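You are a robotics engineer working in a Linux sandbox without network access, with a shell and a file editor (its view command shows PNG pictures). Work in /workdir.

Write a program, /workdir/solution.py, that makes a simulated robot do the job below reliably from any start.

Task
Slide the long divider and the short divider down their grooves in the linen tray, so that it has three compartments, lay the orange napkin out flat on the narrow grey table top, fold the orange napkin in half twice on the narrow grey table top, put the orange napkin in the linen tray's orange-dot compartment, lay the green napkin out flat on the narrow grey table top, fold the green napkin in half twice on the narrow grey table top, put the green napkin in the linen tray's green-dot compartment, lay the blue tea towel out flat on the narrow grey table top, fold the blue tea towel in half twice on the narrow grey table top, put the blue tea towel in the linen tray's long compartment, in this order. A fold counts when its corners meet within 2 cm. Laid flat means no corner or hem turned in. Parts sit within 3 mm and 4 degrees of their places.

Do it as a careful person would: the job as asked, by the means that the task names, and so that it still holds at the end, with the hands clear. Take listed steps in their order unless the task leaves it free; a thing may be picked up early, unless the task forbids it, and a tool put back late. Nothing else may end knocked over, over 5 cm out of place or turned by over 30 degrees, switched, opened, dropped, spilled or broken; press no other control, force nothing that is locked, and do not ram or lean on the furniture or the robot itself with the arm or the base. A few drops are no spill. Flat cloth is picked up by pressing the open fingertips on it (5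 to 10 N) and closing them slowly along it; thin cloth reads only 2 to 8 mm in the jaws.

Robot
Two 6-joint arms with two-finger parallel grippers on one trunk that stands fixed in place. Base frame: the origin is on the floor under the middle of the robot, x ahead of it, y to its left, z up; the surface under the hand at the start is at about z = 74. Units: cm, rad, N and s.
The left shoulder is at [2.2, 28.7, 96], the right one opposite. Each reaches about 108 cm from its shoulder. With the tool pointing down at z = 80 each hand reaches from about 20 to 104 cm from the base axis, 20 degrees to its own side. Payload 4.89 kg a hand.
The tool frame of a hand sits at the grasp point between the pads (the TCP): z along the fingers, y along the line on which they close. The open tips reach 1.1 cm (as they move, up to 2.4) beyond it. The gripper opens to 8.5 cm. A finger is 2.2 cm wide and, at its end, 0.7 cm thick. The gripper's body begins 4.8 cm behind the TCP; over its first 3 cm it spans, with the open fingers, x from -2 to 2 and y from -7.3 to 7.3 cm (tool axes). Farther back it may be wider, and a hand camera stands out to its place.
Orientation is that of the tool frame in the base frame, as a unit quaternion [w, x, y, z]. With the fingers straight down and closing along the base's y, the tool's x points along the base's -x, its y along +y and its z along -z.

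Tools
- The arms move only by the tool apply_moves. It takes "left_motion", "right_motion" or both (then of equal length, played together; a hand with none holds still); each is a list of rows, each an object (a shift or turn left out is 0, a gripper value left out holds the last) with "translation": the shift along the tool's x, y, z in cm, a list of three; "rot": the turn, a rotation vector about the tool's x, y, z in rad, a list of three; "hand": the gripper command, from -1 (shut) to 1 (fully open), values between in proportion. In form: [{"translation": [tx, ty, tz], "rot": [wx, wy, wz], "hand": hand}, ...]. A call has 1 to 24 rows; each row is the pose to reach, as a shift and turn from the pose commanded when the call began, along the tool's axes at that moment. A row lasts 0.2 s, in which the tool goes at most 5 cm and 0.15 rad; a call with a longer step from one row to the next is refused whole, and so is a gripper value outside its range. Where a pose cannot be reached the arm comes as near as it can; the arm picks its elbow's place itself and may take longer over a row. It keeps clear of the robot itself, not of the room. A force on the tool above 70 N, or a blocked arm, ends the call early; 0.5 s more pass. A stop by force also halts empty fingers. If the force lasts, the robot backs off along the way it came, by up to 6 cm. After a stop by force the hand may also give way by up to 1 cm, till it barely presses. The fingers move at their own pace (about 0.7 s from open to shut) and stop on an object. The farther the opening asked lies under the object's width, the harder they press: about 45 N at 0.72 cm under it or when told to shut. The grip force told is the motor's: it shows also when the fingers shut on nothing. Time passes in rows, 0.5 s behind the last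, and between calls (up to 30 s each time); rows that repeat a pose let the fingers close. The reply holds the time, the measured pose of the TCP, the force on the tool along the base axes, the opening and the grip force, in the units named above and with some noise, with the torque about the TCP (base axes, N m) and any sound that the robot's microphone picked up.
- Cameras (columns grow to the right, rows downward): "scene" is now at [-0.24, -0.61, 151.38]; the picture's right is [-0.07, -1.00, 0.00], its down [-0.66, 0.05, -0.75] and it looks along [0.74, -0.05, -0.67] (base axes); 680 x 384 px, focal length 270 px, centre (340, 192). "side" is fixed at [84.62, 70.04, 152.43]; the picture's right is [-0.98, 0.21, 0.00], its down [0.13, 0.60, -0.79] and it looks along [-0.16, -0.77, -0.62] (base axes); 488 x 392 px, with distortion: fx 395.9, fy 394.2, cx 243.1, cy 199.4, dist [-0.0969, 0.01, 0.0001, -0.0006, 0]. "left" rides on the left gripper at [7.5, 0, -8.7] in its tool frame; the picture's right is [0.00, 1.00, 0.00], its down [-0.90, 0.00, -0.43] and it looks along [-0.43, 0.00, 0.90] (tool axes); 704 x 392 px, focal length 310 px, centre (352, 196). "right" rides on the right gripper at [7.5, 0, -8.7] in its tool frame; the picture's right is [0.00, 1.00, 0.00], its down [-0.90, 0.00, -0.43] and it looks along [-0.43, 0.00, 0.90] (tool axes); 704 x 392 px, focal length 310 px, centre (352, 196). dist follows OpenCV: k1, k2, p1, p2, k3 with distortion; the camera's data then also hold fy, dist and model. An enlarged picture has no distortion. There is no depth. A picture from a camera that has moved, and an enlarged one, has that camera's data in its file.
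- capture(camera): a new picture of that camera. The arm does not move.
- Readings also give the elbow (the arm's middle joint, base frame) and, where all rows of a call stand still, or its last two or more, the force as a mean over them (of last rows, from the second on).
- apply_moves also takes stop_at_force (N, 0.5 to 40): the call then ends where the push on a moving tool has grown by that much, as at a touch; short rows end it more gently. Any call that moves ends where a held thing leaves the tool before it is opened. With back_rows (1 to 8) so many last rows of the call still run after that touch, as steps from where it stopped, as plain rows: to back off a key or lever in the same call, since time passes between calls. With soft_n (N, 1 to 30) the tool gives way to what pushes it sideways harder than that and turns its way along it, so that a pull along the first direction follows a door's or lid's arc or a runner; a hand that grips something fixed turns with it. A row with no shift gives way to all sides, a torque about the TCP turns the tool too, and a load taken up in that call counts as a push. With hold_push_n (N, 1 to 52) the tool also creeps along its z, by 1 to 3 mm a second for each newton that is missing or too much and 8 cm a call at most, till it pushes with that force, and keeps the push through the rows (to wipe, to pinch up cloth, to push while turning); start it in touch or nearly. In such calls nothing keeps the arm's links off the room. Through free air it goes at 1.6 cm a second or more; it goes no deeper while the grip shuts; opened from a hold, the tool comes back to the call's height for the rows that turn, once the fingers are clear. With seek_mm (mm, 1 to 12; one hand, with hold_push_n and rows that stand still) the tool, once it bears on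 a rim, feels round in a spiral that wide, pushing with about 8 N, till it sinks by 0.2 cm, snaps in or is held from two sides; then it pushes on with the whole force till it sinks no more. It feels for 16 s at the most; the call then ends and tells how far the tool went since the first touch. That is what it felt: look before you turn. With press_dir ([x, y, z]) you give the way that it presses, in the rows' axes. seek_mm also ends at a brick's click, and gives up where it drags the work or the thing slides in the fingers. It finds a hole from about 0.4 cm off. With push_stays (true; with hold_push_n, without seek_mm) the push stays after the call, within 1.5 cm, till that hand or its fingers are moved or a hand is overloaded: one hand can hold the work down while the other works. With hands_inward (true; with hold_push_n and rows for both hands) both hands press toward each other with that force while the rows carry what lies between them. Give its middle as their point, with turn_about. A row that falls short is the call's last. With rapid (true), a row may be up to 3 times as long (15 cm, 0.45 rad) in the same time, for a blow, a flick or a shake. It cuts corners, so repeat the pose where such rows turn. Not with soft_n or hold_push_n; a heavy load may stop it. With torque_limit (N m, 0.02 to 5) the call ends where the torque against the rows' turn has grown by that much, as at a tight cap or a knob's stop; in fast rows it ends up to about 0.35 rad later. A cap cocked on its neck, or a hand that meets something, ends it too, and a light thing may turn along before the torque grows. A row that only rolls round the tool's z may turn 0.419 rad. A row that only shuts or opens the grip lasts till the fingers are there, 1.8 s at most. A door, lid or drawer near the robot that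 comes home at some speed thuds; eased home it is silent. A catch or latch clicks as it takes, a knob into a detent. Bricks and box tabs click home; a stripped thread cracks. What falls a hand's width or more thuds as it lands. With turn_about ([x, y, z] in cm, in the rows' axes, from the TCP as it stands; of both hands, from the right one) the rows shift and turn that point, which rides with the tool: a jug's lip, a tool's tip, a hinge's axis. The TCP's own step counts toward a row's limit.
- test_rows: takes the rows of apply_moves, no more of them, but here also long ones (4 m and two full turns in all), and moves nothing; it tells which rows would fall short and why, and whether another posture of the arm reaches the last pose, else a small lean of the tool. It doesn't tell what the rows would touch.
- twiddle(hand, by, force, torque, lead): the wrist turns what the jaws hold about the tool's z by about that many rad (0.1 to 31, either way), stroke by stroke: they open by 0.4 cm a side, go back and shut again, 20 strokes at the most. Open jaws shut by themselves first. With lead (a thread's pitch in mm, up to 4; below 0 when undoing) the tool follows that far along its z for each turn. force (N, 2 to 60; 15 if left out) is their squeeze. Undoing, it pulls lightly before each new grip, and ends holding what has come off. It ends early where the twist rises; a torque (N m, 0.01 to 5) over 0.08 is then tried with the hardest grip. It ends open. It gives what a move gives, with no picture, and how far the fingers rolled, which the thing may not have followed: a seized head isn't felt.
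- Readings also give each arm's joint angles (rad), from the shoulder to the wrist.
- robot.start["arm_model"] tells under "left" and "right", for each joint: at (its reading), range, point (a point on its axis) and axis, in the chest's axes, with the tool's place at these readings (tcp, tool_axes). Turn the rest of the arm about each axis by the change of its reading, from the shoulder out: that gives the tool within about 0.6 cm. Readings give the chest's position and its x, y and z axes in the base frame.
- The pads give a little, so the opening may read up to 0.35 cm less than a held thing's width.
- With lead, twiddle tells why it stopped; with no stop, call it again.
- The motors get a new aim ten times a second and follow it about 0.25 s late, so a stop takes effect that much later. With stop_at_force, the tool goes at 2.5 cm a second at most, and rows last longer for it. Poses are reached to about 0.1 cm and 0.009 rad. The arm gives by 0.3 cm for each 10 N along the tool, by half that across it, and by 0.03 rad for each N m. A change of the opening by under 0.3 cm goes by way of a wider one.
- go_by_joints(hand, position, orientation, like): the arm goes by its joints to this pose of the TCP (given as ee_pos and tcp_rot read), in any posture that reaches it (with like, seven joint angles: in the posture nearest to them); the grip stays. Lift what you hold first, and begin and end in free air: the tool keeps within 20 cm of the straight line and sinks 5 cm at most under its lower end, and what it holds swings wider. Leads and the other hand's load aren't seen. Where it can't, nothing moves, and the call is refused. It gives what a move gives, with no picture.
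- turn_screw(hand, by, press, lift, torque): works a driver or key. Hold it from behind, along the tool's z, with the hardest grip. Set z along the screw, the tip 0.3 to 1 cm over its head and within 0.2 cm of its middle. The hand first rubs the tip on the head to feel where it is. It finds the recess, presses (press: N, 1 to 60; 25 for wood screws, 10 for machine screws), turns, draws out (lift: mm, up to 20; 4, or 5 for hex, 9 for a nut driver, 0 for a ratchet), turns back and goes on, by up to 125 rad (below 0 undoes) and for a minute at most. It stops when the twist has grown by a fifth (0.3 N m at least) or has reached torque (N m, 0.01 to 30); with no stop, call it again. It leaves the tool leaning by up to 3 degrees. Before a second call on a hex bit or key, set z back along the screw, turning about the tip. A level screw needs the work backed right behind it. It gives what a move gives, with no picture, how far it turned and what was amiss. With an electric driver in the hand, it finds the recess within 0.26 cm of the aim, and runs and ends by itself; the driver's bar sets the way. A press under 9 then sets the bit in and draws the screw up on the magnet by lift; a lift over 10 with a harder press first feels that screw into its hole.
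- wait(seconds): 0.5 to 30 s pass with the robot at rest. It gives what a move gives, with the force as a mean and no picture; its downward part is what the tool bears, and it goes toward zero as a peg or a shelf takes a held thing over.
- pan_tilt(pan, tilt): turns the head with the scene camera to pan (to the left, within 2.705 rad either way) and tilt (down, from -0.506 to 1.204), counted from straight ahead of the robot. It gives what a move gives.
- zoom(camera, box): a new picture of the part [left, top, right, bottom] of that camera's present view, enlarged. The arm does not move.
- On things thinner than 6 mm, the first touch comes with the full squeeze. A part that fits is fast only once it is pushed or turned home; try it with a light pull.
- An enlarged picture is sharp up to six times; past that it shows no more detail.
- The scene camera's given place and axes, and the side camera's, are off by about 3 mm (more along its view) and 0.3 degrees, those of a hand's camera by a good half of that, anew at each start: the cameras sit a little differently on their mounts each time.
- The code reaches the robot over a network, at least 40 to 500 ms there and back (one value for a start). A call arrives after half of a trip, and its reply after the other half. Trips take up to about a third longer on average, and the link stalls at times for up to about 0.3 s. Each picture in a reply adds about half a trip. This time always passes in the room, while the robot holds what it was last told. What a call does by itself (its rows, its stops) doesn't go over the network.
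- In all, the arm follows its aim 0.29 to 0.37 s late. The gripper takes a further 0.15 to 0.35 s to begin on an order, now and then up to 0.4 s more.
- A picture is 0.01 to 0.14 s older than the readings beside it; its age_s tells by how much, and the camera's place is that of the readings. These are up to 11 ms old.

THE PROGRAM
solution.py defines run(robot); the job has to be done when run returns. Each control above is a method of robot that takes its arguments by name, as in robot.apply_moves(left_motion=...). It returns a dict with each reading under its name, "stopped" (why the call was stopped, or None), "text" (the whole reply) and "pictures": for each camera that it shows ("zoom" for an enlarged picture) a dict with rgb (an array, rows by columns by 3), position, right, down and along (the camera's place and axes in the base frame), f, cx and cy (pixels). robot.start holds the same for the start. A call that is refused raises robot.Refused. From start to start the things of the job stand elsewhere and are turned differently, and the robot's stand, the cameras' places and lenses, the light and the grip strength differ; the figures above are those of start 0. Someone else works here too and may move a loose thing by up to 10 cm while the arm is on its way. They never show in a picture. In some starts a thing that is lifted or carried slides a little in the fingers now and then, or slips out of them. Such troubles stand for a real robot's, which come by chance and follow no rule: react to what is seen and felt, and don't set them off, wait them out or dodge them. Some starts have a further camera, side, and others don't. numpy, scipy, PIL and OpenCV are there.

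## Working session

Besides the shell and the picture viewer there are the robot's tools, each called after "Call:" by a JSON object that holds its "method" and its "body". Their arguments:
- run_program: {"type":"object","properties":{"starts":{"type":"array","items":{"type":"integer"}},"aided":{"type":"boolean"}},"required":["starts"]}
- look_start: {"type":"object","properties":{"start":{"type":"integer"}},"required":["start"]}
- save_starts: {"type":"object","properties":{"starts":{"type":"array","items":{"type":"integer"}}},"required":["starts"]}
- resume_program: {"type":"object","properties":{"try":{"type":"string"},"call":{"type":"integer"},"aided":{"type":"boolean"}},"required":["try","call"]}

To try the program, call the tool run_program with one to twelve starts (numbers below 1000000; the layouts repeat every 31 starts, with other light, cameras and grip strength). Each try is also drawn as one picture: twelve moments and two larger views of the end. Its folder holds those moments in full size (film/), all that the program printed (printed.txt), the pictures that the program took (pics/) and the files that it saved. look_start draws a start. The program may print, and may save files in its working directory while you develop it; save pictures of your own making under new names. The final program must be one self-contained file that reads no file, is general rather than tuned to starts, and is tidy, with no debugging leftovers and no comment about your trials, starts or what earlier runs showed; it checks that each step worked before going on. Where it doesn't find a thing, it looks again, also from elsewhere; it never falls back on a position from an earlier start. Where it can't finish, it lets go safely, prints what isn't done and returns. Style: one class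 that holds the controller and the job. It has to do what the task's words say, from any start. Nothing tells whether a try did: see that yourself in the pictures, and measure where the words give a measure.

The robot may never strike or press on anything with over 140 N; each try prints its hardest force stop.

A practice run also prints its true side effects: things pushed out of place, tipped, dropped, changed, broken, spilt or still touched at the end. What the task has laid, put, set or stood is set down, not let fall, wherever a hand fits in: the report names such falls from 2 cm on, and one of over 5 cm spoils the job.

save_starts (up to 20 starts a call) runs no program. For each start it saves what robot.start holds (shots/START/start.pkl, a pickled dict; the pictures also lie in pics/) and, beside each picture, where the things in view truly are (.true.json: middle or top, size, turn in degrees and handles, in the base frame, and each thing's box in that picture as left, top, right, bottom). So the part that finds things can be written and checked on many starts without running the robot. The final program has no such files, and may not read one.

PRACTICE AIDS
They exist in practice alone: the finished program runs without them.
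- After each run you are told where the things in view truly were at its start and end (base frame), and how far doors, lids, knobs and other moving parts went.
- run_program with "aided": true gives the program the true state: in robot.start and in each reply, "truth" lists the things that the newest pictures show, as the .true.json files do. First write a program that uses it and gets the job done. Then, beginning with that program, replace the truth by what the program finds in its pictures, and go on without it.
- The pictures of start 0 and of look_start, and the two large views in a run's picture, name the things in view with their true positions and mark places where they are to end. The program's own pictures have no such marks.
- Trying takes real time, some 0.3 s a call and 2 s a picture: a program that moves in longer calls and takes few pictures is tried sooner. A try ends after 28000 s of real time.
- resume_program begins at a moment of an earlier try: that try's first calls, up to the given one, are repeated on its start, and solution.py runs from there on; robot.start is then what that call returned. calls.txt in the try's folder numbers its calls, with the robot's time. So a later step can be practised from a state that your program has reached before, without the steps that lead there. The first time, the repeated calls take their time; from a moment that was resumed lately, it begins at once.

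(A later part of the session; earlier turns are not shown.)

```bash
cd /workdir; cat src/b_motion.py src/c_rigid.py
```

```text
class LinenJob:
    """The controller and the job."""

    def __init__(self, robot):
        self.robot = robot
        self.readings = robot.start
        self.white = {name: white_balance(picture["rgb"])
                      for name, picture in robot.start["pictures"].items()}
        self.mount = {name: np.zeros(6) for name in self.white}
        self.tray = None

    # ------------------------------------------------------------ moving

    def command(self, name, **arguments):
        reply = getattr(self.robot, name)(**arguments)
        if "left_ee_pos" in reply:
            self.readings = reply
        return reply

    def tool_frame(self, hand):
        axes = Rotation.from_quat(np.roll(self.readings[hand + "_tcp_rot"], -1)).as_matrix()
        return np.array(self.readings[hand + "_ee_pos"], float), axes

    def where(self, hand):
        return pose_of(hand, *self.tool_frame(hand))

    def gap(self, hand):
        return self.readings[hand + "_finger_gap"]

    def force(self, hand):
        return np.array(self.readings.get(hand + "_mean force", self.readings[hand + "_contact_force"]))

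    def rows(self, hand, poses, gaps):
        """Rows of apply_moves through these poses, from where the hand is now."""
        origin, start = self.tool_frame(hand)
        axes = tool_axes(poses)
        shifts = (poses[:, :3] - TIP * axes[:, :, 2] - origin) @ start
        turns = Rotation.from_matrix(start.T @ axes)
        rows, shift, turn = [], np.zeros(3), Rotation.identity()
        for k, gap in enumerate(gaps):
            step, twist = shifts[k] - shift, (turn.inv() * turns[k]).as_rotvec()
            shift = shift + unit(step) * min(norm(step), 4.97)
            turn = turn * Rotation.from_rotvec(unit(twist) * min(norm(twist), 0.149))
            rows.append({"translation": shift.round(4).tolist(), "rot": turn.as_rotvec().round(5).tolist()})
            if gap is not None:
                rows[-1]["hand"] = float(np.clip(2 * gap / OPEN - 1, -1, 1))
        return rows

    def play(self, tracks, **options):
        """Plays tracks, hand -> (poses, gaps). Returns why they were stopped, or None."""
        count = max(len(poses) for poses, _ in tracks.values())
        for first in range(0, count, 24):
            part = slice(first, first + 24)
            motions = {hand + "_motion": self.rows(hand, np.array(poses)[part], gaps[part])
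                       for hand, (poses, gaps) in tracks.items()}
            stopped = self.command("apply_moves", **motions, **options)["stopped"]
            if stopped:
                return stopped
        return None

    def plan(self, routes, speed):
        """Tracks of equal length through routes, hand -> waypoints; a waypoint is a pose, or
        (pose, gap). The hands reach their k-th waypoints together, at `speed` cm/s at most."""
        last = {hand: self.where(hand) for hand in routes}
        tracks = {hand: ([], []) for hand in routes}
        fine = np.linspace(0, 1, 21)
        for k in range(max(map(len, routes.values()))):
            legs, cost = {}, np.full(len(fine) - 1, 1e-6)
            for hand, route in routes.items():
                waypoint = route[min(k, len(route) - 1)]
                goal, gap = waypoint if isinstance(waypoint, tuple) else (waypoint, None)
                leg = within_reach(hand, last[hand] + fine[:, None] * (goal - last[hand]))
                axes = tool_axes(leg)
                turns = Rotation.from_matrix(np.swapaxes(axes[:-1], 1, 2) @ axes[1:]).magnitude()
                steps = norm(np.diff(leg[:, :3] - TIP * axes[:, :, 2], axis=0))
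                cost = np.max([cost, steps / (0.2 * speed), turns / 0.145], axis=0)
                legs[hand], last[hand] = (leg, gap), goal
            spent = np.concatenate([[0], np.cumsum(cost)])
            marks = np.linspace(0, spent[-1], int(np.ceil(spent[-1])) + 1)[1:]
            for hand, (leg, gap) in legs.items():
                tracks[hand][0].extend(np.array([np.interp(marks, spent, column) for column in leg.T]).T)
                tracks[hand][1].extend([gap] * len(marks))
        return tracks

    def clearance(self, tracks):
        """The least distance between the arms along these tracks."""
        poses = [np.array(tracks[hand][0]) if hand in tracks else self.where(hand) for hand in HANDS]
        gaps = [self.gap(hand) for hand in HANDS]
        gaps += [gap for _, wanted in tracks.values() for gap in wanted if gap is not None]
        return arm_clearance(*poses, max(gaps)).min()

    def move(self, speed=24.0, **routes):
        """Moves the hands through free air; raises Trouble where they do not get there."""
        tracks = self.plan(routes, speed)
        now = arm_clearance(self.where("left"), self.where("right"))
        if self.clearance(tracks) < min(0.0, now - 0.5):
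            raise Trouble("the arms would meet")
        stopped = self.play(tracks)
        if stopped:
            raise Trouble(stopped)
        for hand, (poses, _) in tracks.items():
            if norm(self.where(hand)[:3] - poses[-1][:3]) > 2:
                raise Trouble(f"the {hand} hand fell short")

    def feel(self, hand, goal, force, speed=2.5):
        """Moves a hand toward a pose till it meets this force. Returns whether it did."""
        return bool(self.play(self.plan({hand: [goal]}, speed), stop_at_force=force))

    def set_gap(self, gap, *hands):
        self.play({hand: ([self.where(hand)], [gap]) for hand in hands})

    def grip(self, *hands):
        """Shuts the fingers and waits till they press."""
        self.set_gap(0, *hands)
        for _ in range(4):
            if min(self.readings[hand + "_grip_force"] for hand in hands) > 15:
                break
            self.command("wait", seconds=0.5)

    def rise(self, z, *hands):
        self.move(**{hand: [shifted(self.where(hand), dz=max(z - self.where(hand)[2], 0))]
                     for hand in hands})

    # ------------------------------------------------------------ looking

    def look(self, hand):
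        """A view from a hand's camera, with the fingers and the other arm marked as in the way."""
        picture = self.command("capture", camera=hand)["pictures"][hand]
        view = View(picture, self.white[hand], self.mount[hand])
        view.hide_fingers()
        view.hide_spheres(*arm_spheres(OTHER[hand], self.where(OTHER[hand]), OPEN))
        return view

    def look_ahead(self):
        """A view from the head."""
        picture = self.command("capture", camera="scene")["pictures"]["scene"]
        return View(picture, self.white["scene"], self.mount["scene"])

    def look_at(self, hand, target, height, yaw=0.0, slant=0.3):
        self.move(**{hand: [(self.viewpoint(hand, target, height, yaw, slant), OPEN)]})
        return self.look(hand)

    def look_closely(self, camera, box):
        picture = self.command("zoom", camera=camera, box=[int(v) for v in box])["pictures"]["zoom"]
        return View(picture, self.white[camera], self.mount[camera])

    @staticmethod
    def viewpoint(hand, target, height, yaw, slant=0.3):
        """The pose from which the hand's camera sees a point of the table `slant` ahead."""
        camera = np.asarray(target[:2]) - heading(yaw) * height * np.tan(slant)
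        return pose(camera + heading(yaw) * CAMERA_AT[0], TABLE_Z + height + CAMERA_AT[2] - TIP, yaw)

    # ------------------------------------------------------------ the tray

    def survey(self, shift=0.0):
        """Views of the whole table from both hands."""
        self.rise(92, *HANDS)
        self.move(left=[(self.viewpoint("left", (82, 5 + shift), 50, 0, 0.38), OPEN)],
                  right=[(self.viewpoint("right", (82, -55 + shift), 52, 0, 0.38), OPEN)])
        return [self.look(hand) for hand in HANDS]

    def locate_tray(self, view):
        """Updates the tray's place from a view. Returns whether the tray is there."""
        if self.tray is not None:
            place, _, fitting = fit_box([view], self.tray, TRAY_SIZE, TABLE_Z, TRAY_RIM_Z, (0.8, 0.3))
            if fitting > 0.6:
                self.tray = place
                return True
        place, score = match_rectangle(colour_map([view], "wood", TRAY_RIM_Z), TRAY_SIZE, 0.7, 0.06)
        options = [place + [0, 0, k * np.pi / 2] for k in range(4)]
        if self.tray is None:
            spot = rectangle(1.5, 1.5)
            place = max(options, key=lambda option: sum(
                view.share(colour, at_height(placed(option, dot + spot), TRAY_FLOOR_Z))
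                for colour, dot in DOTS.items()))
        else:
            place = min(options, key=lambda option: abs(wrap(option[2] - self.tray[2])))
        if score < 0.55:
            return False
        self.tray = fit_box([view], place, TRAY_SIZE, TABLE_Z, TRAY_RIM_Z, (1.5, 0.6, 0.3))[0]
        return True

    def measure_tray(self, overview):
        """Fits the tray in views from several sides, which also calibrates the right camera."""
        if not self.locate_tray(overview):
            raise Trouble("the tray is not in sight")
        outward = arm_bearing("right", self.tray)
        views = [overview] + [self.look_at("right", self.tray, 40, outward + turn, 0.36)
                              for turn in (-1.4, 1.4)]
        mount = self.mount["right"].copy()
        self.tray, _, fitting = fit_box(views, self.tray, TRAY_SIZE, TABLE_Z, TRAY_RIM_Z,
                                        (1.5, 0.6, 0.3), mount=mount)
        self.note("tray", self.tray, fitting, mount[:3], np.degrees(mount[3:]))
        if fitting < 0.6:
            raise Trouble("the views of the tray disagree")
        self.mount["right"] = mount
        overview.correct(mount)

    # ------------------------------------------------------------ the dividers

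    def spot_divider(self, divider, views):
        """The rough place of a divider that stands outside the tray."""
        image = colour_map(views, "brown", STAND_FLOOR_Z + DIVIDER_HEIGHT)
        image[beyond(self.tray, TRAY_SIZE, MAP) < 0.5] = 0
        place, score = match_rectangle(image, divider.size, 0.9, 0.025)
        self.note("spot", place, score)
        if score < 0.6:
            raise Trouble(f"the {divider.name} is not in sight")
        return place

    def measure_divider(self, divider, place):
        """The exact place of a divider (with any ribs toward its -x), its top's height, and the view."""
        z = STAND_FLOOR_Z + DIVIDER_HEIGHT - DIVIDER_CHAMFER
        for height in (29, 33, 26):
            view = self.look_at("right", place, height, handy_yaw("right", place, place[2], np.pi), 0.0)
            found, size, fitting = fit_box([view], place, divider.size, z, z, (1.5, 1.5, 0.5, 0.25), 0.5)
            found, size[1] = centre_between_ends(view, found, size[1], z)
            top = view.position[2] - (view.position[2] - z) * divider.size[1] / size[1] + DIVIDER_CHAMFER
            self.note("divider", found, size, fitting, top)
            foot = min((TABLE_Z, STAND_FLOOR_Z), key=lambda level: abs(level + DIVIDER_HEIGHT - top))
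            if fitting < 0.5 or not abs(foot + DIVIDER_HEIGHT - top) < 0.4 or size[0] < 0.3:
                place = self.spot_divider(divider, [view])
                continue
            lines = [at_height(placed(found, np.linspace([x, -1.3], [x, 1.3], 21)), top) for x in (-0.65, 0.65)]
            contrasts = [np.ptp(view.sample(view.value, view.project(line))) for line in lines]
            return found + [0, 0, np.pi * np.argmax(contrasts)], foot + DIVIDER_HEIGHT, view
        raise Trouble(f"the {divider.name} cannot be made out")

    @staticmethod
    def clear_spot(view, place, offsets, width):
        """Of these offsets along a thing, the first with the least cloth where the fingers go."""
        footprint = np.stack(np.meshgrid(np.linspace(-width, width, 9), np.linspace(-2, 2, 9)), -1)
        footprint = footprint[abs(footprint[..., 0]) > 0.5]
        return min(offsets, key=lambda offset: round(20 * sum(
            view.share(colour, at_height(placed(place, footprint + [0, offset]), TABLE_Z + 2))
            for colour in ("orange", "green", "blue"))))

    @staticmethod
    def carrying_yaws(hand, start, goal, period):
        """The hand's yaws for taking a long thing across its width at one place and setting it down
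        at another. The thing looks the same when turned by `period`."""
        options = []
        for half_turns in (-1, 0, 1):
            first = handy_yaw(hand, start, start[2] + np.pi / 2, np.pi) + half_turns * np.pi
            second = handy_yaw(hand, goal, first + goal[2] - start[2], period)
            rolls = abs(first - arm_bearing(hand, start)), abs(second - arm_bearing(hand, goal))
            options.append((max(rolls), first, second))
        return min(options)[1:]

    def fit_divider(self, divider, views):
        place, top, view = self.measure_divider(divider, self.spot_divider(divider, views))
        offsets = (2.4, -2.4, 4, -4, 6, -6) if divider.ribbed else (0, 2, -2, 4, -4, 5.5, -5.5)
        hold = (0, self.clear_spot(view, place, offsets, 2.0))
        seat = compose(self.tray, divider.seat)
        first, second = self.carrying_yaws("right", place, seat, np.pi * (1 + divider.ribbed))
        seat[2] = place[2] + second - first
        take = pose(placed(place, hold), top - DIVIDER_GRIP, first)
        self.move(right=[(shifted(take, dz=6), 2.6), shifted(take, dz=3)])
        if self.feel("right", take, 6):
            raise Trouble(f"the fingers met the {divider.name}")
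        self.grip("right")
        held = self.where("right")
        along = heading(place[2] + np.pi / 2)
        hold, pitch = (0, (held[:2] - place[:2]) @ along), held[4:] @ along
        home = pose(placed(seat, hold), TRAY_FLOOR_Z + DIVIDER_HEIGHT + held[2] - top, second,
                    pitch * heading(seat[2] + np.pi / 2))
        self.move(right=[shifted(held, dz=2)], speed=8)
        self.move(right=[shifted(take, dz=13), shifted(home, dz=13), shifted(home, dz=5.0)])
        self.show("above", "right")
        for depth, speed in ((3.3, 0.7), (0.4, 1.8)):
            goal = self.where("right")
            goal[2] = home[2] + depth
            self.play(self.plan({"right": [goal]}, speed), soft_n=1)
            self.note("down", self.where("right") - home, self.force("right"))
        for _ in range(3):
            self.feel("right", shifted(self.where("right"), dz=-1.6), 12)
            self.note("home", self.where("right") - home, self.force("right"))
            if self.where("right")[2] < home[2] + 0.35:
                break
            self.play({"right": ([self.where("right")] * 6, [None] * 6)}, hold_push_n=18, seek_mm=4)
            self.note("seek", self.where("right") - home, self.readings["text"][:300])
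        self.set_gap(2.6, "right")
        self.rise(90, "right")
        view = self.look_at("right", self.tray, 48, 0, 0.36)
        self.note("tray", self.locate_tray(view), self.tray)

    # ------------------------------------------------------------ the stand

    def locate_stand(self, views):
        image = colour_map(views, "wood", TABLE_Z + 0.9)
        image[beyond(self.tray, TRAY_SIZE, MAP) < 2] = 0
        place, score = match_rectangle(image, STAND_SIZE, 0.4, 0.04)
        self.note("stand", place, score)
        if score < 0.5:
            raise Trouble("the stand is not in sight")
        return place

    def carry_stand(self, place, goal, floor):
        view = self.look_at("right", place, 30, 0, 0.15)
        place = self.locate_stand([view])
        hold = (0, self.clear_spot(view, place, (4.6, -4.6, 0), 5.0))
        first, second = self.carrying_yaws("right", place, goal, np.pi)
        goal = np.append(goal[:2], place[2] + second - first)
        take = pose(placed(place, hold), TABLE_Z - 0.1, first)
        put = pose(placed(goal, hold), floor - 0.1, second)
        self.move(right=[shifted(take, dz=8), shifted(take, dz=2.2)])
        self.feel("right", take, 6)
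        self.grip("right")
        self.show("gripped", "right")
        self.move(right=[shifted(take, dz=9), shifted(put, dz=9), shifted(put, dz=1.2)])
        self.show("carried", "right")
        self.feel("right", shifted(put, dz=-0.5), 3)
        self.show("put", "right")
        self.set_gap(7, "right")
        self.rise(88, "right")
        return place
```

```bash
cd /workdir; cat src/a_xcloth.py src/z_dev.py src/e11.py
```

```text
# ---------------------------------------------------------------- finding cloth

Spot = namedtuple("Spot", "xy inward")                 # a point of a cloth's outline
Hold = namedtuple("Hold", "score spots hem")           # two spots to lift a cloth by


def map_coordinates(points):
    return np.moveaxis((np.asarray(points)[..., :2] - MAP_ORIGIN) / CELL, -1, 0)


class Shape:
    """A cloth's outline on the table."""
    STEP = 0.25

    def __init__(self, views, colour, z=TABLE_Z + 0.3):
        self.views = views
        image = ndimage.gaussian_filter(colour_map(views, colour, z), 0.6)
        solid = (image > 0.62) & (MAP[..., 0] < TABLE_BACK + 2)
        labels, count = ndimage.label(ndimage.binary_opening(solid, np.ones((5, 5))))
        sizes = np.bincount(labels.ravel())[1:] * CELL ** 2
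        if not count or sizes.max() < 45:
            raise Trouble(f"no {colour} cloth is in sight")
        core = labels == 1 + sizes.argmax()
        self.mask = ndimage.binary_fill_holes(ndimage.binary_dilation(core, iterations=12, mask=solid))
        self.area = self.mask.sum() * CELL ** 2
        self.centre = MAP[self.mask].mean(0)
        contours = cv2.findContours(self.mask.astype(np.uint8), cv2.RETR_EXTERNAL, cv2.CHAIN_APPROX_NONE)[0]
        ring = max(contours, key=len)[:, 0, ::-1] * CELL + MAP_ORIGIN
        ring = ndimage.gaussian_filter1d(ring, 0.8, axis=0, mode="wrap")
        if cross2(ring, np.roll(ring, -1, 0)).sum() < 0:
            ring = ring[::-1]
        ring = np.vstack([ring, ring[:1]])
        run = np.concatenate([[0], np.cumsum(norm(np.diff(ring, axis=0)))])
        marks = np.arange(0, run[-1], self.STEP)
        self.outline = np.stack([np.interp(marks, run, column) for column in ring.T], -1)

    def angles(self, reach):
        """At each point of the outline, the inner angle at this scale and the outward direction."""
        steps = round(reach / self.STEP)
        ahead = unit(np.roll(self.outline, -steps, 0) - self.outline)
        behind = unit(np.roll(self.outline, steps, 0) - self.outline)
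        angle = (bearing(behind) - bearing(ahead)) % (2 * np.pi)
        return angle, bearing(ahead) + angle / 2 + np.pi

    def tips(self):
        """The outline's pointed places: index -> how much each is like a corner of the cloth."""
        close, middle, wide = (self.angles(reach)[0] for reach in (1.0, 2.0, 4.0))
        angle = (close + middle + wide) / 3
        lowest = ndimage.minimum_filter1d(angle, 25, mode="wrap")
        likeness = np.exp(-(np.maximum(close - 2.0, 0) / 0.3) ** 2 - ((middle - 1.7) / 0.5) ** 2
                          - ((wide - 1.6) / 0.8) ** 2)
        return {k: likeness[k] for k in np.flatnonzero((angle == lowest) & (angle < 2.65))}

    def stretch(self, first, last):
        """The outline from one index anticlockwise to another."""
        return np.roll(self.outline, -first, 0)[:(last - first) % len(self.outline) + 1]

    def swerve(self, first, last):
        """How far the outline strays from the straight line between two indices; dents count less."""
        points = self.stretch(first, last)
        offsets = cross2(points - points[0], unit(points[-1] - points[0]))
        return max(offsets.max(), -0.6 * offsets.min())

    def holds(self, longest, laid):
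        """Pairs of spots to lift the cloth by, best first. Best are two corners joined by a hem.
        If the cloth has been laid away from the robot, its corners are the tips that trailed."""
        count, tips = len(self.outline), self.tips()
        outward = self.angles(2.0)[1]
        depth = self.outline[:, 0].max() - self.outline[:, 0]
        worth = {k: 0.1 + 0.3 * likeness for k, likeness in tips.items()}
        if laid:
            trailing = np.clip(depth / depth.max() * 1.8 - 0.3, 0, 1) * np.clip(1.0 - np.cos(outward), 0, 1.4) / 1.4
            worth = {k: (0.1 + trailing[k]) * (0.4 + 0.6 * likeness) for k, likeness in tips.items()}
        pairs = list(combinations(tips, 2))
        for k, way in product(tips, (1, -1)):
            ends = [(k + way * steps) % count for steps in range(52, round(longest / self.STEP), 8)]
            pairs += [(k, end) for end in ends if self.swerve(*(k, end)[::way]) < 0.9][-1::-3]
        holds = []
        for pair in pairs:
            first, last = sorted(pair)
            if last - first > count / 2:
                first, last = last, first
            chord = self.outline[last] - self.outline[first]
            if not 13 < norm(chord) < longest + 2.5:
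                continue
            span, swerve = min(norm(chord) / longest, 1), self.swerve(first, last)
            score, spots = span, []
            for k, way in ((first, 1), (last, -1)):
                hem = self.outline[(k + way * 32) % count] - self.outline[k]
                aligned = np.clip(1.35 - abs(wrap(bearing(hem) - bearing(way * chord))) / 0.6, 0, 1)
                score += worth.get(k, 0) * (0.3 - 0.9 * tips.get(k, 0) * laid * (1 - aligned) + aligned * (0.4 + 1.5 * span))
                if aligned > 0.8 and tips.get(k, 1) > 0.6:
                    inset = np.clip((TABLE_FRONT + 1.2 - self.outline[k, 0]) / max(unit(hem)[0], 0.5), 1.3, 6)
                    spots.append(Spot(self.outline[k] + inset * unit(hem), bearing(way * hem) + np.pi / 2))
                else:
                    spots.append(Spot(self.outline[k], outward[k] + np.pi))
            whole = swerve < 1.0 and min(tips.get(k, 0) for k in pair) > 0.5 and norm(chord) > longest - 3
            holds.append(Hold(score, spots, self.outline[[first, last]] if whole else None))
        return sorted(holds, key=lambda hold: -hold.score)

    def leading_point(self, direction):
        """The point well inside the cloth and on the table that lies farthest in this direction."""
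        inside = ndimage.distance_transform_edt(self.mask & (MAP[..., 0] > TABLE_FRONT) & (MAP[..., 0] < 97))
        points = MAP[inside >= min(3 / CELL, inside.max())] - self.centre
        return self.centre + points[(points @ unit(direction) - 0.7 * abs(cross2(points, unit(direction)))).argmax()]

    def covers(self, points):
        return ndimage.map_coordinates(self.mask, map_coordinates(points), order=0)

    def box(self):
        """The place and size of the smallest rectangle round the cloth, its x nearest to the base's."""
        centre, size, angle = cv2.minAreaRect(self.outline.astype(np.float32))
        quarters = round(angle / 90)
        return np.array([*centre, np.radians(angle - 90 * quarters)]), np.roll(size, quarters) + CELL

    def corners(self):
        place, size = self.box()
        return placed(place, rectangle(*size))

    def corner_gaps(self):
        return norm(self.corners()[:, None] - self.outline).min(1)

    def is_flat(self, size):
        """Whether the outline is the whole rectangle of a cloth of this size."""
        found = self.box()[1]
        return (np.all(np.sort(found) > np.sort(size) - 1.3) and self.area > 0.94 * found.prod()
                and self.corner_gaps().max() < 1.3)

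    def cloth_corners(self):
        """The outline's own corners: far left, near left, near right, far right."""
        place = self.box()[0]
        diagonals = placed([0, 0, place[2]], rectangle(1, 1))
        return self.outline[(self.outline @ diagonals.T).argmax(0)] + 0.35 * diagonals


def hanging_length(view, colour, hands):
    """How far a cloth hangs down from these hand poses, or None where it is not seen."""
    x, y, z = np.mean(hands, 0)[:3]
    across, down = np.meshgrid(np.arange(-26, 26, 0.4), np.arange(2, 56, 0.4))
    points = np.stack([np.full_like(down, x), y + across, z - down], -1)
    labels, count = ndimage.label(view.sample(view.mask(colour), view.project(points)) > 0.5)
    sizes = np.bincount(labels.ravel())[1:]
    return down[labels == 1 + sizes.argmax()].max() if count and sizes.max() > 300 else None


def tip_rise(gap):
    """How much shorter the fingers are at this opening than when shut."""
    return 5.68 - np.sqrt(32.66 - (gap / 2 - 0.6) ** 2)


def pinch_pose(hand, spot, depth=PINCH_DEPTH, thickness=0.1):
    """The pose with one finger on a cloth's edge and the other beside it on the table."""
    inward = heading(spot.inward)
    middle = spot.xy + inward * (depth - PINCH_GAP / 2)
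    return pose(middle, TABLE_Z, handy_yaw(hand, middle, spot.inward + np.pi / 2, np.pi),
                inward * (thickness + 0.08) / PINCH_GAP)


def fold_route(start, end, z):
    """The poses along which an edge is turned over without dragging the cloth, but for the last."""
    whole = norm(end[:2] - start[:2])
    route = []
    for run, height in ((0.5, 2.2), (whole / 2 - 2.5, whole / 2 - 0.5), (whole / 2 + 1.5, whole / 2 - 1),
                        (whole - 3, 4.0)):
        route.append(start + (end - start) * run / whole)
        route[-1][2] = z + height
        route[-1][3:] = start[3:] + (end - start)[3:] * min(1.7 * run / whole, 1)
    return route

import time, json, traceback
STARTS={(81.7,-57.0):0,(83.5,-62.6):1,(82.7,-57.8):2,(82.7,-62.4):3,(81.3,-57.6):4,(82.3,-64.7):5,(84.8,-63.9):6,(81.9,-59.8):7,(81.3,-58.1):8,(82.6,-56.0):9,(83.2,-55.7):10,(83.8,-66.3):11,(84.5,-72.0):12,(82.3,-59.2):13,(83.1,-60.2):14,(82.8,-67.0):15,(82.5,-59.1):16,(81.8,-58.0):17,(84.6,-55.6):18,(85.8,-57.3):19,(81.7,-56.9):20,(83.2,-60.3):21,(82.8,-65.2):22,(82.8,-58.3):23,(80.9,-72.8):24,(84.0,-57.9):25,(83.2,-59.5):26,(85.8,-59.2):27,(82.6,-56.3):28,(83.0,-63.5):29,(82.9,-55.8):30}
class Dev(LinenJob):
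    def __init__(self,robot):
        self.T={}; self.t0=time.time(); self.f=open('log.txt','w'); self.np=0; self.nc=0; self.tag=''
        self.readings=robot.start
        self.take_truth(robot.start)
        if 'linen tray' in self.T:
            c=self.T['linen tray']['centre']
            self.layout=STARTS[min(STARTS,key=lambda k:np.hypot(k[0]-c[0],k[1]-c[1]))]
        super().__init__(robot)
    def take_truth(self,r):
        for t in r.get('truth',[]): self.T[t['name']]=t
    def note(self,*a):
        def f(x):
            if isinstance(x,(np.ndarray,float,np.floating)): return np.round(np.asarray(x,float),2).tolist()
            if isinstance(x,dict): return {k:f(v) for k,v in x.items()}
            if isinstance(x,(list,tuple)): return [f(v) for v in x]
            return x
        print(f"{self.readings.get('clock',0):6.1f} {time.time()-self.t0:5.0f} c{self.nc} p{self.np}",*[f(x) for x in a],file=self.f,flush=True)
    def command(self,name,**kw):
        r=super().command(name,**kw); self.nc+=1
        self.take_truth(r)
        if r.get('stopped') and 'by as much as was asked' not in r['stopped']: self.note('   STOP',r['stopped'][:140])
        for k in r:
            if 'sound' in k or 'heard' in k: self.note('   SOUND',r[k])
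        if name in ('capture','zoom'):
            pic=list(r['pictures'].values())[0]; self.np+=1
            import sys
            fr=sys._getframe(2); fn=fr.f_code.co_name
            n=f"p{self.np:03d}_{kw['camera']}{'Z' if name=='zoom' else ''}_{self.tag or fn}"
            cv2.imwrite(n+'.png',pic['rgb'][:,:,::-1],[cv2.IMWRITE_PNG_COMPRESSION,1])
            meta={k:(v.tolist() if isinstance(v,np.ndarray) else v) for k,v in pic.items() if k!='rgb'}
            meta['truth']=self.T; meta['now']={k:v for k,v in self.readings.items() if k.startswith(('left_','right_','clock'))}
            meta['white']=self.white[kw['camera']].tolist(); meta['mount']=self.mount[kw['camera']].tolist()
            json.dump(meta,open(n+'.json','w'))
        return r
    def show(self,tag,*hs):
        n=self.readings
        for h in hs: self.note(tag,h,self.where(h),'F',self.force(h),'gap',n[h+'_finger_gap'],'gf',n[h+'_grip_force'])
    def zoom_at(self,view,camera,point,half):
        u,v=view.project(point); h,w=view.hue.shape
        hh=max(view.focal*half/norm(np.asarray(point)-view.position),h/12); hw=hh*w/h
        u=np.clip(u,hw,w-hw); v=np.clip(v,hh,h-hh)
        return self.look_closely(camera,[u-hw,v-hh,u+hw,v+hh])
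    def corners(self,name): return np.array(self.T[name]['corners'])
def _peek(self,point,half,cam='scene'):
    if cam=='scene':
        v=View(self.robot.start['pictures']['scene'],self.white['scene'],np.zeros(6)); self.zoom_at(v,'scene',np.array(point,float),half)
    else: self.command('capture',camera=cam)
Dev.peek=_peek

class OutOfTime(Exception): pass
def _budget(self):
    if time.time()-self.t0>getattr(self,'limit',1e9): raise OutOfTime()
Dev.budget=_budget
def top_image(view,y0,half=32,res=0.125):
    X,Y=np.meshgrid(np.arange(108,54,-res),np.arange(y0+half,y0-half,-res),indexing='ij')
    P=view.project(np.stack([X,Y,np.full_like(X,74.3)],-1)).astype(np.float32)
    return np.clip(cv2.remap(view.rgb,P[...,0],P[...,1],cv2.INTER_CUBIC)[:,:,::-1]*255,0,255).astype(np.uint8)
def _draw(self,shape,holds,name=None):
    y0=shape.centre[1]; im=np.ascontiguousarray(top_image(shape.views[0],y0))
    px=lambda p:(int((y0+32-p[1])*8),int((108-p[0])*8))
    for k,l in shape.tips().items():
        cv2.circle(im,px(shape.outline[k]),3,(0,0,255),-1); cv2.putText(im,'%.1f'%l,px(shape.outline[k]+[1,-1]),0,0.5,(0,0,160),1)
    for n,h in list(enumerate(holds[:2]))[::-1]:
        cv2.line(im,px(h.spots[0].xy),px(h.spots[1].xy),[(255,0,255),(255,255,0)][n],1)
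    self.last_drawn=(im,px,name or f'top{self.np:03d}.png'); cv2.imwrite(self.last_drawn[2],im)
Dev.draw=_draw
_pinch=Dev.pinch
def _pinch2(self,grasps,*a):
    if getattr(self,'last_drawn',None):
        im,px,n=self.last_drawn; self.last_drawn=None
        for g in grasps.values():
            d=heading(g[3]+np.pi/2)*2.25; cv2.line(im,px(g[:2]+d),px(g[:2]-d),(0,255,255),3)
        cv2.imwrite(n,im)
    return _pinch(self,grasps,*a)
Dev.pinch=_pinch2
ORDER=[0,1,2,3,4,8,13,14,16,5,6,11]
def run(robot):
    b=Dev(robot); b.limit=1150
    n=ORDER.index(b.layout) if b.layout in ORDER else 0
    cloth=CLOTHS[[0,2,0,2,1,2,0,2,1,0,2,0][n]]
    b.note('variant',cloth.name)
    try:
        views=b.survey()
        b.move(left=[REST['left']])
        b.measure_tray(views[1])
        for d in DIVIDERS:
            b.fit_divider(d,views)
            b.note('TRUTH',[(b.T[n]['centre'],b.T[n]['yaw'],b.T[n]['tilt']) for n in ('linen tray',d.name)])
            views=[b.look_at('right',(75,-20),45,0,0.25)]
        b.carry_stand(b.locate_stand(views),compose(b.tray,(8,0,0)),TRAY_FLOOR_Z)
        views=b.survey()
        edge=placed(b.tray,rectangle(*TRAY_SIZE))[:,1].max()
        sh={c.colour:Shape(views,c.colour) for c in CLOTHS}
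        if cloth.colour!='orange':
            b.move_heap('right',sh['orange'],placed(b.tray,DOTS['orange']),TRAY_FLOOR_Z)
        if cloth.colour=='blue':
            b.step_aside('left')
            b.move_heap('right',sh['green'],placed(b.tray,DOTS['green']),TRAY_FLOOR_Z)
        if cloth.colour!='blue' or n>4:
            b.move_heap('left',sh['blue'],(95,edge+67)); at=edge+67
        if cloth.colour!='blue' or n<=4: at=sh[cloth.colour].centre[1]
        y=edge+{'orange':25,'green':32,'blue':39}[cloth.colour]
        b.command('pan_tilt',pan=float(np.arctan2(y,68)),tilt=0.72)
        shape=b.flatten(cloth,y,at)
        b.draw(shape,[]); b.last_drawn=None
        b.fold_away(cloth,shape,y)
        b.tag='fold1'; shape=b.view_cloth(cloth,y); b.note('FOLD1',shape.area,*shape.box(),shape.corner_gaps(),b.corners(cloth.name)); b.draw(shape,[])
        b.fold_across(cloth,shape)
        b.tag='fold2'; shape=b.view_cloth(cloth,y); b.note('FOLD2',shape.area,*shape.box(),shape.corner_gaps(),b.corners(cloth.name)); b.draw(shape,[])
    except Exception:
        b.note(traceback.format_exc())
```

```bash
cd /workdir; cat src/d_cloth.py; ls runs/019_start0
```

```text
    # ------------------------------------------------------------ handling cloth

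    def view_cloth(self, cloth, y):
        """The shape of a cloth that lies near this y."""
        y = np.clip(y, -25, 15)
        self.move(**{hand: [shifted(self.where(hand), dz=max(81 - self.where(hand)[2], 0)),
                            (self.viewpoint(hand, (79, y + 13 * SIDE[hand]), 47, 0, 0.4), OPEN)]
                     for hand in HANDS})
        return Shape([self.look(hand) for hand in HANDS], cloth.colour)

    def holding(self):
        """The hands that have cloth in their fingers."""
        return [hand for hand in HANDS if 0.07 < self.gap(hand) < 2.4]

    def step_aside(self, hand):
        self.move(**{hand: [(shifted(REST[hand], dy=12 * SIDE[hand]), OPEN)]})

    def pinch(self, grasps, gap=PINCH_GAP):
        """Presses the open fingers down at these poses and closes them along the cloth."""
        low = {hand: shifted(grasp, dz=0.8 - tip_rise(gap)) for hand, grasp in grasps.items()}
        self.move(**{hand: [(shifted(near, dz=6), gap), shifted(near, dz=2)] for hand, near in low.items()})
        self.play(self.plan({hand: [near] for hand, near in low.items()}, 10))
        if self.play({hand: ([near] * 6, [gap] * 5 + [0]) for hand, near in low.items()}, hold_push_n=7):
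            self.set_gap(0, *grasps)
        self.show("pinch", *grasps)

    def slide(self, strokes):
        """Drags a cloth along the table under shut finger tips: hand -> (from, to)."""
        starts = {hand: within_reach(hand, pose(start, TABLE_Z + 0.7, 0.3 * -SIDE[hand]))
                  for hand, (start, _) in strokes.items()}
        self.move(**{hand: [(shifted(start, dz=5), 0), start] for hand, start in starts.items()})
        count = int(max(norm(end - start) for start, end in strokes.values()) / 1.6) + 1
        parts = np.concatenate([np.zeros(4), np.linspace(0, 1, count + 1)[1:]])
        self.play({hand: ([shifted(starts[hand], *part * (end - start)) for part in parts], [None] * len(parts))
                   for hand, (start, end) in strokes.items()}, hold_push_n=4)

    def move_heap(self, hand, shape, goal, floor=TABLE_Z):
        grasp = within_reach(hand, pose(shape.centre, TABLE_Z + 0.3, arm_bearing(hand, shape.centre)))
        self.move(**{hand: [(shifted(grasp, dz=10), 6), shifted(grasp, dz=2.5)]})
        self.feel(hand, grasp, 5)
        self.set_gap(0, hand)
        put = pose(goal, floor + 3, arm_bearing(hand, np.array(goal)))
        self.move(**{hand: [shifted(grasp, dz=24), shifted(put, dz=21), put]})
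        self.set_gap(6, hand)
        self.rise(90, hand)

    # ------------------------------------------------------------ laying out flat

    @staticmethod
    def route_is_safe(routes):
        """Whether the hands can go through these poses together."""
        fine = np.linspace(0, 1, 6)[:, None, None]
        poses = {}
        for hand, route in routes.items():
            route = np.array(route)
            poses[hand] = within_reach(hand, (route[:-1] + fine * np.diff(route, axis=0)).reshape(-1, 6))
            if abs(arm_at(hand, poses[hand]).roll).max() > MAX_ROLL:
                return False
        return arm_clearance(poses["left"], poses["right"], PINCH_GAP).min() > 1

    def plan_lift(self, spots, cloth, y):
        """Routes from pinching two spots to where the cloth hangs between the hands, or None."""
        options = []
        for order in (spots, spots[::-1]):
            grasps = {hand: pinch_pose(hand, spot) for hand, spot in zip(HANDS, order)}
            chord, middle = (grasps["left"] - grasps["right"])[:2], (grasps["left"] + grasps["right"])[:2] / 2
            turn = wrap(np.pi / 2 - bearing(chord))
            if abs(turn) > 2.1 or min(grasp[0] for grasp in grasps.values()) < TABLE_FRONT + 0.4:
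                continue
            choices = {hand: [] for hand in HANDS}
            for hand, flip, tilt in product(HANDS, (-np.pi, 0, np.pi), (0, 0.2, -0.2, 0.4, -0.4)):
                grasp = grasps[hand] + [0, 0, 1.1 * abs(tilt), flip, *tilt * heading(grasps[hand][3])]
                route = [grasp, shifted(grasp, dz=9)] + [
                    pose(middle + part * ([TABLE_FRONT + 7, y] - middle)
                         + SIDE[hand] * heading(bearing(chord) + part * turn) * norm(chord) / 2,
                         TABLE_Z + np.hypot(*cloth.size) * (0.35 + 0.6 * part), grasp[3] + part * turn,
                         (1 - part) * grasp[4:]) for part in (0.5, 1)]
                arm = arm_at(hand, np.array(route))
                if arm.stretch[0] < MAX_STRETCH and abs(arm.roll).max() < MAX_ROLL - 0.15:
                    choices[hand].append((3 * abs(tilt) + 0.1 * abs(arm.roll).mean(), route))
            options += [(abs(turn) + left[0] + right[0], left[1], right[1]) for left, right in product(*choices.values())]
        for _, left, right in sorted(options, key=lambda option: option[0]):
            if arm_clearance(left[0], right[0], PINCH_GAP) > 1 and self.route_is_safe({
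                    hand: route + [shifted(route[-1], dx=22, dz=TABLE_Z - route[-1][2])]
                    for hand, route in zip(HANDS, (left, right))}):
                return {"left": left, "right": right}
        return None

    def spread(self, routes, cloth, y, widest):
        """Lifts a gripped cloth along these routes, stretches it and lays it out away from the robot."""
        self.play(self.plan({hand: route[:1] for hand, route in routes.items()}, 15))
        hands = self.holding()
        self.show("lifted", *routes)
        if len(hands) == 2:
            self.play(self.plan({hand: route[1:] for hand, route in routes.items()}, 24))
        if len(self.holding()) == 2:
            room = max(widest - (self.where("left") - self.where("right"))[1], 0.2) / 2
            taut = self.play(self.plan({hand: [shifted(routes[hand][-1], dy=SIDE[hand] * room)] for hand in HANDS}, 2.2),
                             stop_at_force=2.5)
            self.note("stretched", bool(taut), (self.where("left") - self.where("right"))[1], [self.gap(h) for h in HANDS], [self.force(h)[1] for h in HANDS])
        return self.lay(cloth, y)

    def lay(self, cloth, y):
        """Draws a hanging cloth over the table's front edge till it lies on the table, and lets go."""
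        hands, top = self.holding(), TABLE_Z + 0.95 * np.hypot(*cloth.size)
        if not hands:
            return False
        width = (self.where("left") - self.where("right"))[1] - 0.5 if len(hands) == 2 else 0
        if len(hands) == 1:
            self.rise(92, *HANDS)
            self.step_aside(OTHER[hands[0]])
        hung = {hand: pose((TABLE_FRONT + 7, y + SIDE[hand] * width / 2), top, self.where(hand)[3]) for hand in hands}
        if len(hands) == 1:
            self.play(self.plan({hand: [shifted(self.where(hand), dz=10), hung[hand]] for hand in hands}, 24))
        self.tag = "hang"
        length = hanging_length(self.look_ahead(), cloth.colour, list(hung.values())) or min(cloth.size)
        self.tag = ""
        end = min(TABLE_FRONT + 4.5 + length, TABLE_BACK - 5)
        self.note("lay", hands, width, length, end)
        path = [(TABLE_FRONT - 3, top - TABLE_Z - 2), (TABLE_FRONT - 3, max(length - 9, 8)),
                (TABLE_FRONT + 0.4 * length, 0.25 * length), (end - 3, 2.5), (end, 0.9)]
        stopped = self.play(self.plan({hand: [pose((x, start[1]), TABLE_Z + z, start[3]) for x, z in path]
                                       for hand, start in hung.items()}, 20))
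        if stopped and len(self.holding()) == 1 < len(hands):
            return self.lay(cloth, y)
        self.set_gap(5, *hands)
        return True

    def bring_hem_forward(self, hem, y):
        """Slides a cloth till this hem (left corner, right corner) juts out over the table's front."""
        width = norm(hem[0] - hem[1])
        place = np.append(hem.mean(0), bearing(hem[0] - hem[1]) - np.pi / 2)
        goal = np.array([TABLE_FRONT - OVERHANG, y, 0])
        self.slide({hand: (placed(place, (5.5, SIDE[hand] * (width / 2 - 2.2))),
                           placed(goal, (5.5, SIDE[hand] * (width / 2 - 2.0)))) for hand in HANDS})

    def grip_hem(self, corners):
        """Grips the two corners (left, right) that jut out over the table's front."""
        grasps = {hand: pose((HEM_GRIP_X, corner[1] - 1.3 * SIDE[hand]), TABLE_Z + 0.45, -SIDE[hand] * np.pi / 2, (0.9, 0))
                  for hand, corner in zip(HANDS, corners)}
        self.move(**{hand: [(shifted(grasp, dx=-5, dz=6), 7.5), shifted(grasp, dx=-4), grasp]
                     for hand, grasp in grasps.items()})
        self.set_gap(0, *HANDS)
        self.show("hem", *HANDS)
        return grasps

    def near_corners(self, cloth, y, hem):
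        """Brings a hem over the table's front. Returns the cloth's corners then."""
        for _ in range(3):
            self.bring_hem_forward(hem, y)
            self.tag = "forward"; shape = self.view_cloth(cloth, y); self.tag = ""
            corners = shape.cloth_corners()
            hem = corners[1:3]
            self.note("forward", corners, self.corners(cloth.name))
            if np.all(abs(hem[:, 0] - TABLE_FRONT + OVERHANG) < 1.0):
                return corners
            if hem[:, 0].min() < TABLE_FRONT - OVERHANG - 1:
                break
        raise Trouble(f"the {cloth.name}'s hem does not come to the table's edge")

    def flatten(self, cloth, y, at):
        """Lifts and lays a cloth till it lies flat with a long hem toward the robot. Returns its shape."""
        laid, slid, longest = False, False, max(cloth.size)
        widest = np.hypot(*cloth.size)
        for attempt in range(12):
            self.tag = "state"; shape = self.view_cloth(cloth, at); self.tag = ""
            at = shape.centre[1]
            self.note("STATE", attempt, shape.area, shape.box()[1], shape.corner_gaps(), self.corners(cloth.name))
            if shape.is_flat(cloth.size) and shape.box()[1][1] > longest - 2:
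                return shape
            self.budget()
            holds = shape.holds(longest, laid)
            self.draw(shape, holds)
            shift = np.array([TABLE_FRONT + 2.5 - shape.outline[:, 0].min(), y - at])
            shift[0] = min(shift[0], TABLE_BACK - 1 - shape.outline[:, 0].max())
            fussy = norm(shift) > 3 and laid and not slid
            slid = False
            for hold in [hold for hold in holds if hold.score > holds[0].score - (0.6 if fussy else 9)]:
                if hold.hem is not None and abs(wrap(bearing(hold.hem[0] - hold.hem[1]) - np.pi / 2)) < 0.7:
                    self.note("clean", hold.score, hold.hem)
                    grasps = self.grip_hem(self.near_corners(cloth, y, hold.hem)[1:3])
                    routes = {hand: [shifted(grasp, dx=1, dz=5),
                                     pose((TABLE_FRONT + 7, grasp[1]), TABLE_Z + 0.95 * widest, grasp[3])]
                              for hand, grasp in grasps.items()}
                    laid = self.spread(routes, cloth, y, longest + 1)
                    break
                routes = self.plan_lift(hold.spots, cloth, y)
                if routes:
                    self.note("hold", hold.score, [spot.xy for spot in hold.spots])
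                    self.pinch({hand: route[0] for hand, route in routes.items()})
                    laid = self.spread({hand: route[1:] for hand, route in routes.items()}, cloth, y, widest)
                    break
            else:
                hand = "left" if at > y else "right"
                self.note("grab", hand, fussy)
                self.step_aside(OTHER[hand])
                if fussy:
                    start = shape.leading_point(shift)
                    self.slide({hand: (start, start + shift)})
                    at, slid = y, True
                    continue
                self.pinch({hand: within_reach(hand, pose(shape.centre, TABLE_Z, arm_bearing(hand, shape.centre)))}, 6)
                self.rise(84, hand)
                laid = self.lay(cloth, y)
            at = y if laid else at
        raise Trouble(f"the {cloth.name} does not come flat")

    # ------------------------------------------------------------ folding

    def fold_away(self, cloth, shape, y):
        """Folds a flat cloth's near hem on to its far one."""
        corners = self.near_corners(cloth, y, shape.cloth_corners()[1:3])
        grasps = self.grip_hem(corners[1:3])
        ends = {}
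        for hand, near, far in zip(HANDS, corners[1:3], corners[[0, 3]]):
            ends[hand] = pose(far + (grasps[hand][:2] - near) * [-1, 1] - [0.2, 0], TABLE_Z + 1.0, grasps[hand][3])
        self.move(speed=14, **{hand: fold_route(grasps[hand], ends[hand], TABLE_Z) for hand in HANDS})
        self.tag = "f1over"; self.peek(0, 0, "left"); self.peek(0, 0, "right")
        self.move(speed=10, **{hand: [ends[hand]] for hand in HANDS})
        self.show("f1", *HANDS)
        self.set_gap(5, *HANDS)
        self.rise(79, *HANDS)
        self.tag = "f1after"; self.peek(0, 0, "left"); self.peek(0, 0, "right"); self.tag = ""

    def fold_across(self, cloth, shape):
        """Folds a once folded cloth's one end on to its other."""
        corners = shape.cloth_corners()
        hand = "left" if shape.centre[1] > 0 else "right"
        ends = [0.58 * corners[0] + 0.42 * corners[1], 0.58 * corners[3] + 0.42 * corners[2]][::SIDE[hand]]
        inward = bearing(ends[1] - ends[0])
        grasp = pinch_pose(hand, Spot(ends[0], inward), 3.0, 0.25)
        self.step_aside(OTHER[hand])
        self.pinch({hand: grasp})
        self.tag = "f2pinch"; self.peek(0, 0, hand)
        end = pose(ends[1] - heading(inward) * 3.0, TABLE_Z + 1.3, grasp[3])
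        start = pose(ends[0] + heading(inward) * 3.0, TABLE_Z, grasp[3])
        route = fold_route(start, end, TABLE_Z)
        route[0] = shifted(grasp, *heading(inward), dz=3)
        self.move(speed=14, **{hand: route})
        self.show("f2", hand)
        self.tag = "f2over"; self.peek(0, 0, hand); self.peek([*shape.centre, 76], 14)
        self.move(speed=10, **{hand: [end]})
        self.set_gap(6.5, hand)
        self.rise(82, hand)
        self.tag = "f2after"; self.peek(0, 0, hand); self.tag = ""
calls.txt
film
film.png
log.txt
p001_left_survey.json
p001_left_survey.png
p002_right_survey.json
p002_right_survey.png
p003_right_look_at.json
p003_right_look_at.png
p004_right_look_at.json
p004_right_look_at.png
p005_right_look_at.json
p005_right_look_at.png
p006_right_look_at.json
p006_right_look_at.png
p007_right_look_at.json
p007_right_look_at.png
p008_right_look_at.json
p008_right_look_at.png
p009_right_look_at.json
p009_right_look_at.png
p010_right_look_at.json
p010_right_look_at.png
p011_right_look_at.json
p011_right_look_at.png
p012_left_survey.json
p012_left_survey.png
p013_right_survey.json
p013_right_survey.png
p014_left_state.json
p014_left_state.png
p015_right_state.json
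p015_right_state.png
p016_scene_hang.json
p016_scene_hang.png
p017_left_state.json
p017_left_state.png
p018_right_state.json
p018_right_state.png
p019_scene_hang.json
p019_scene_hang.png
p020_left_state.json
p020_left_state.png
p021_right_state.json
p021_right_state.png
p022_left_forward.json
p022_left_forward.png
p023_right_forward.json
p023_right_forward.png
p024_left_forward.json
p024_left_forward.png
p025_right_forward.json
p025_right_forward.png
p026_left_f1over.json
p026_left_f1over.png
p027_right_f1over.json
p027_right_f1over.png
p028_left_f1after.json
p028_left_f1after.png
p029_right_f1after.json
p029_right_f1after.png
p030_left_fold1.json
p030_left_fold1.png
p031_right_fold1.json
p031_right_fold1.png
p032_right_f2pinch.json
p032_right_f2pinch.png
p033_right_f2over.json
p033_right_f2over.png
p034_sceneZ_f2over.json
p034_sceneZ_f2over.png
p035_right_f2after.json
p035_right_f2after.png
p036_left_fold2.json
p036_left_fold2.png
p037_right_fold2.json
p037_right_fold2.png
pics
printed.txt
solution.py
top015.png
top018.png
top021.png
top031.png
top037.png
```

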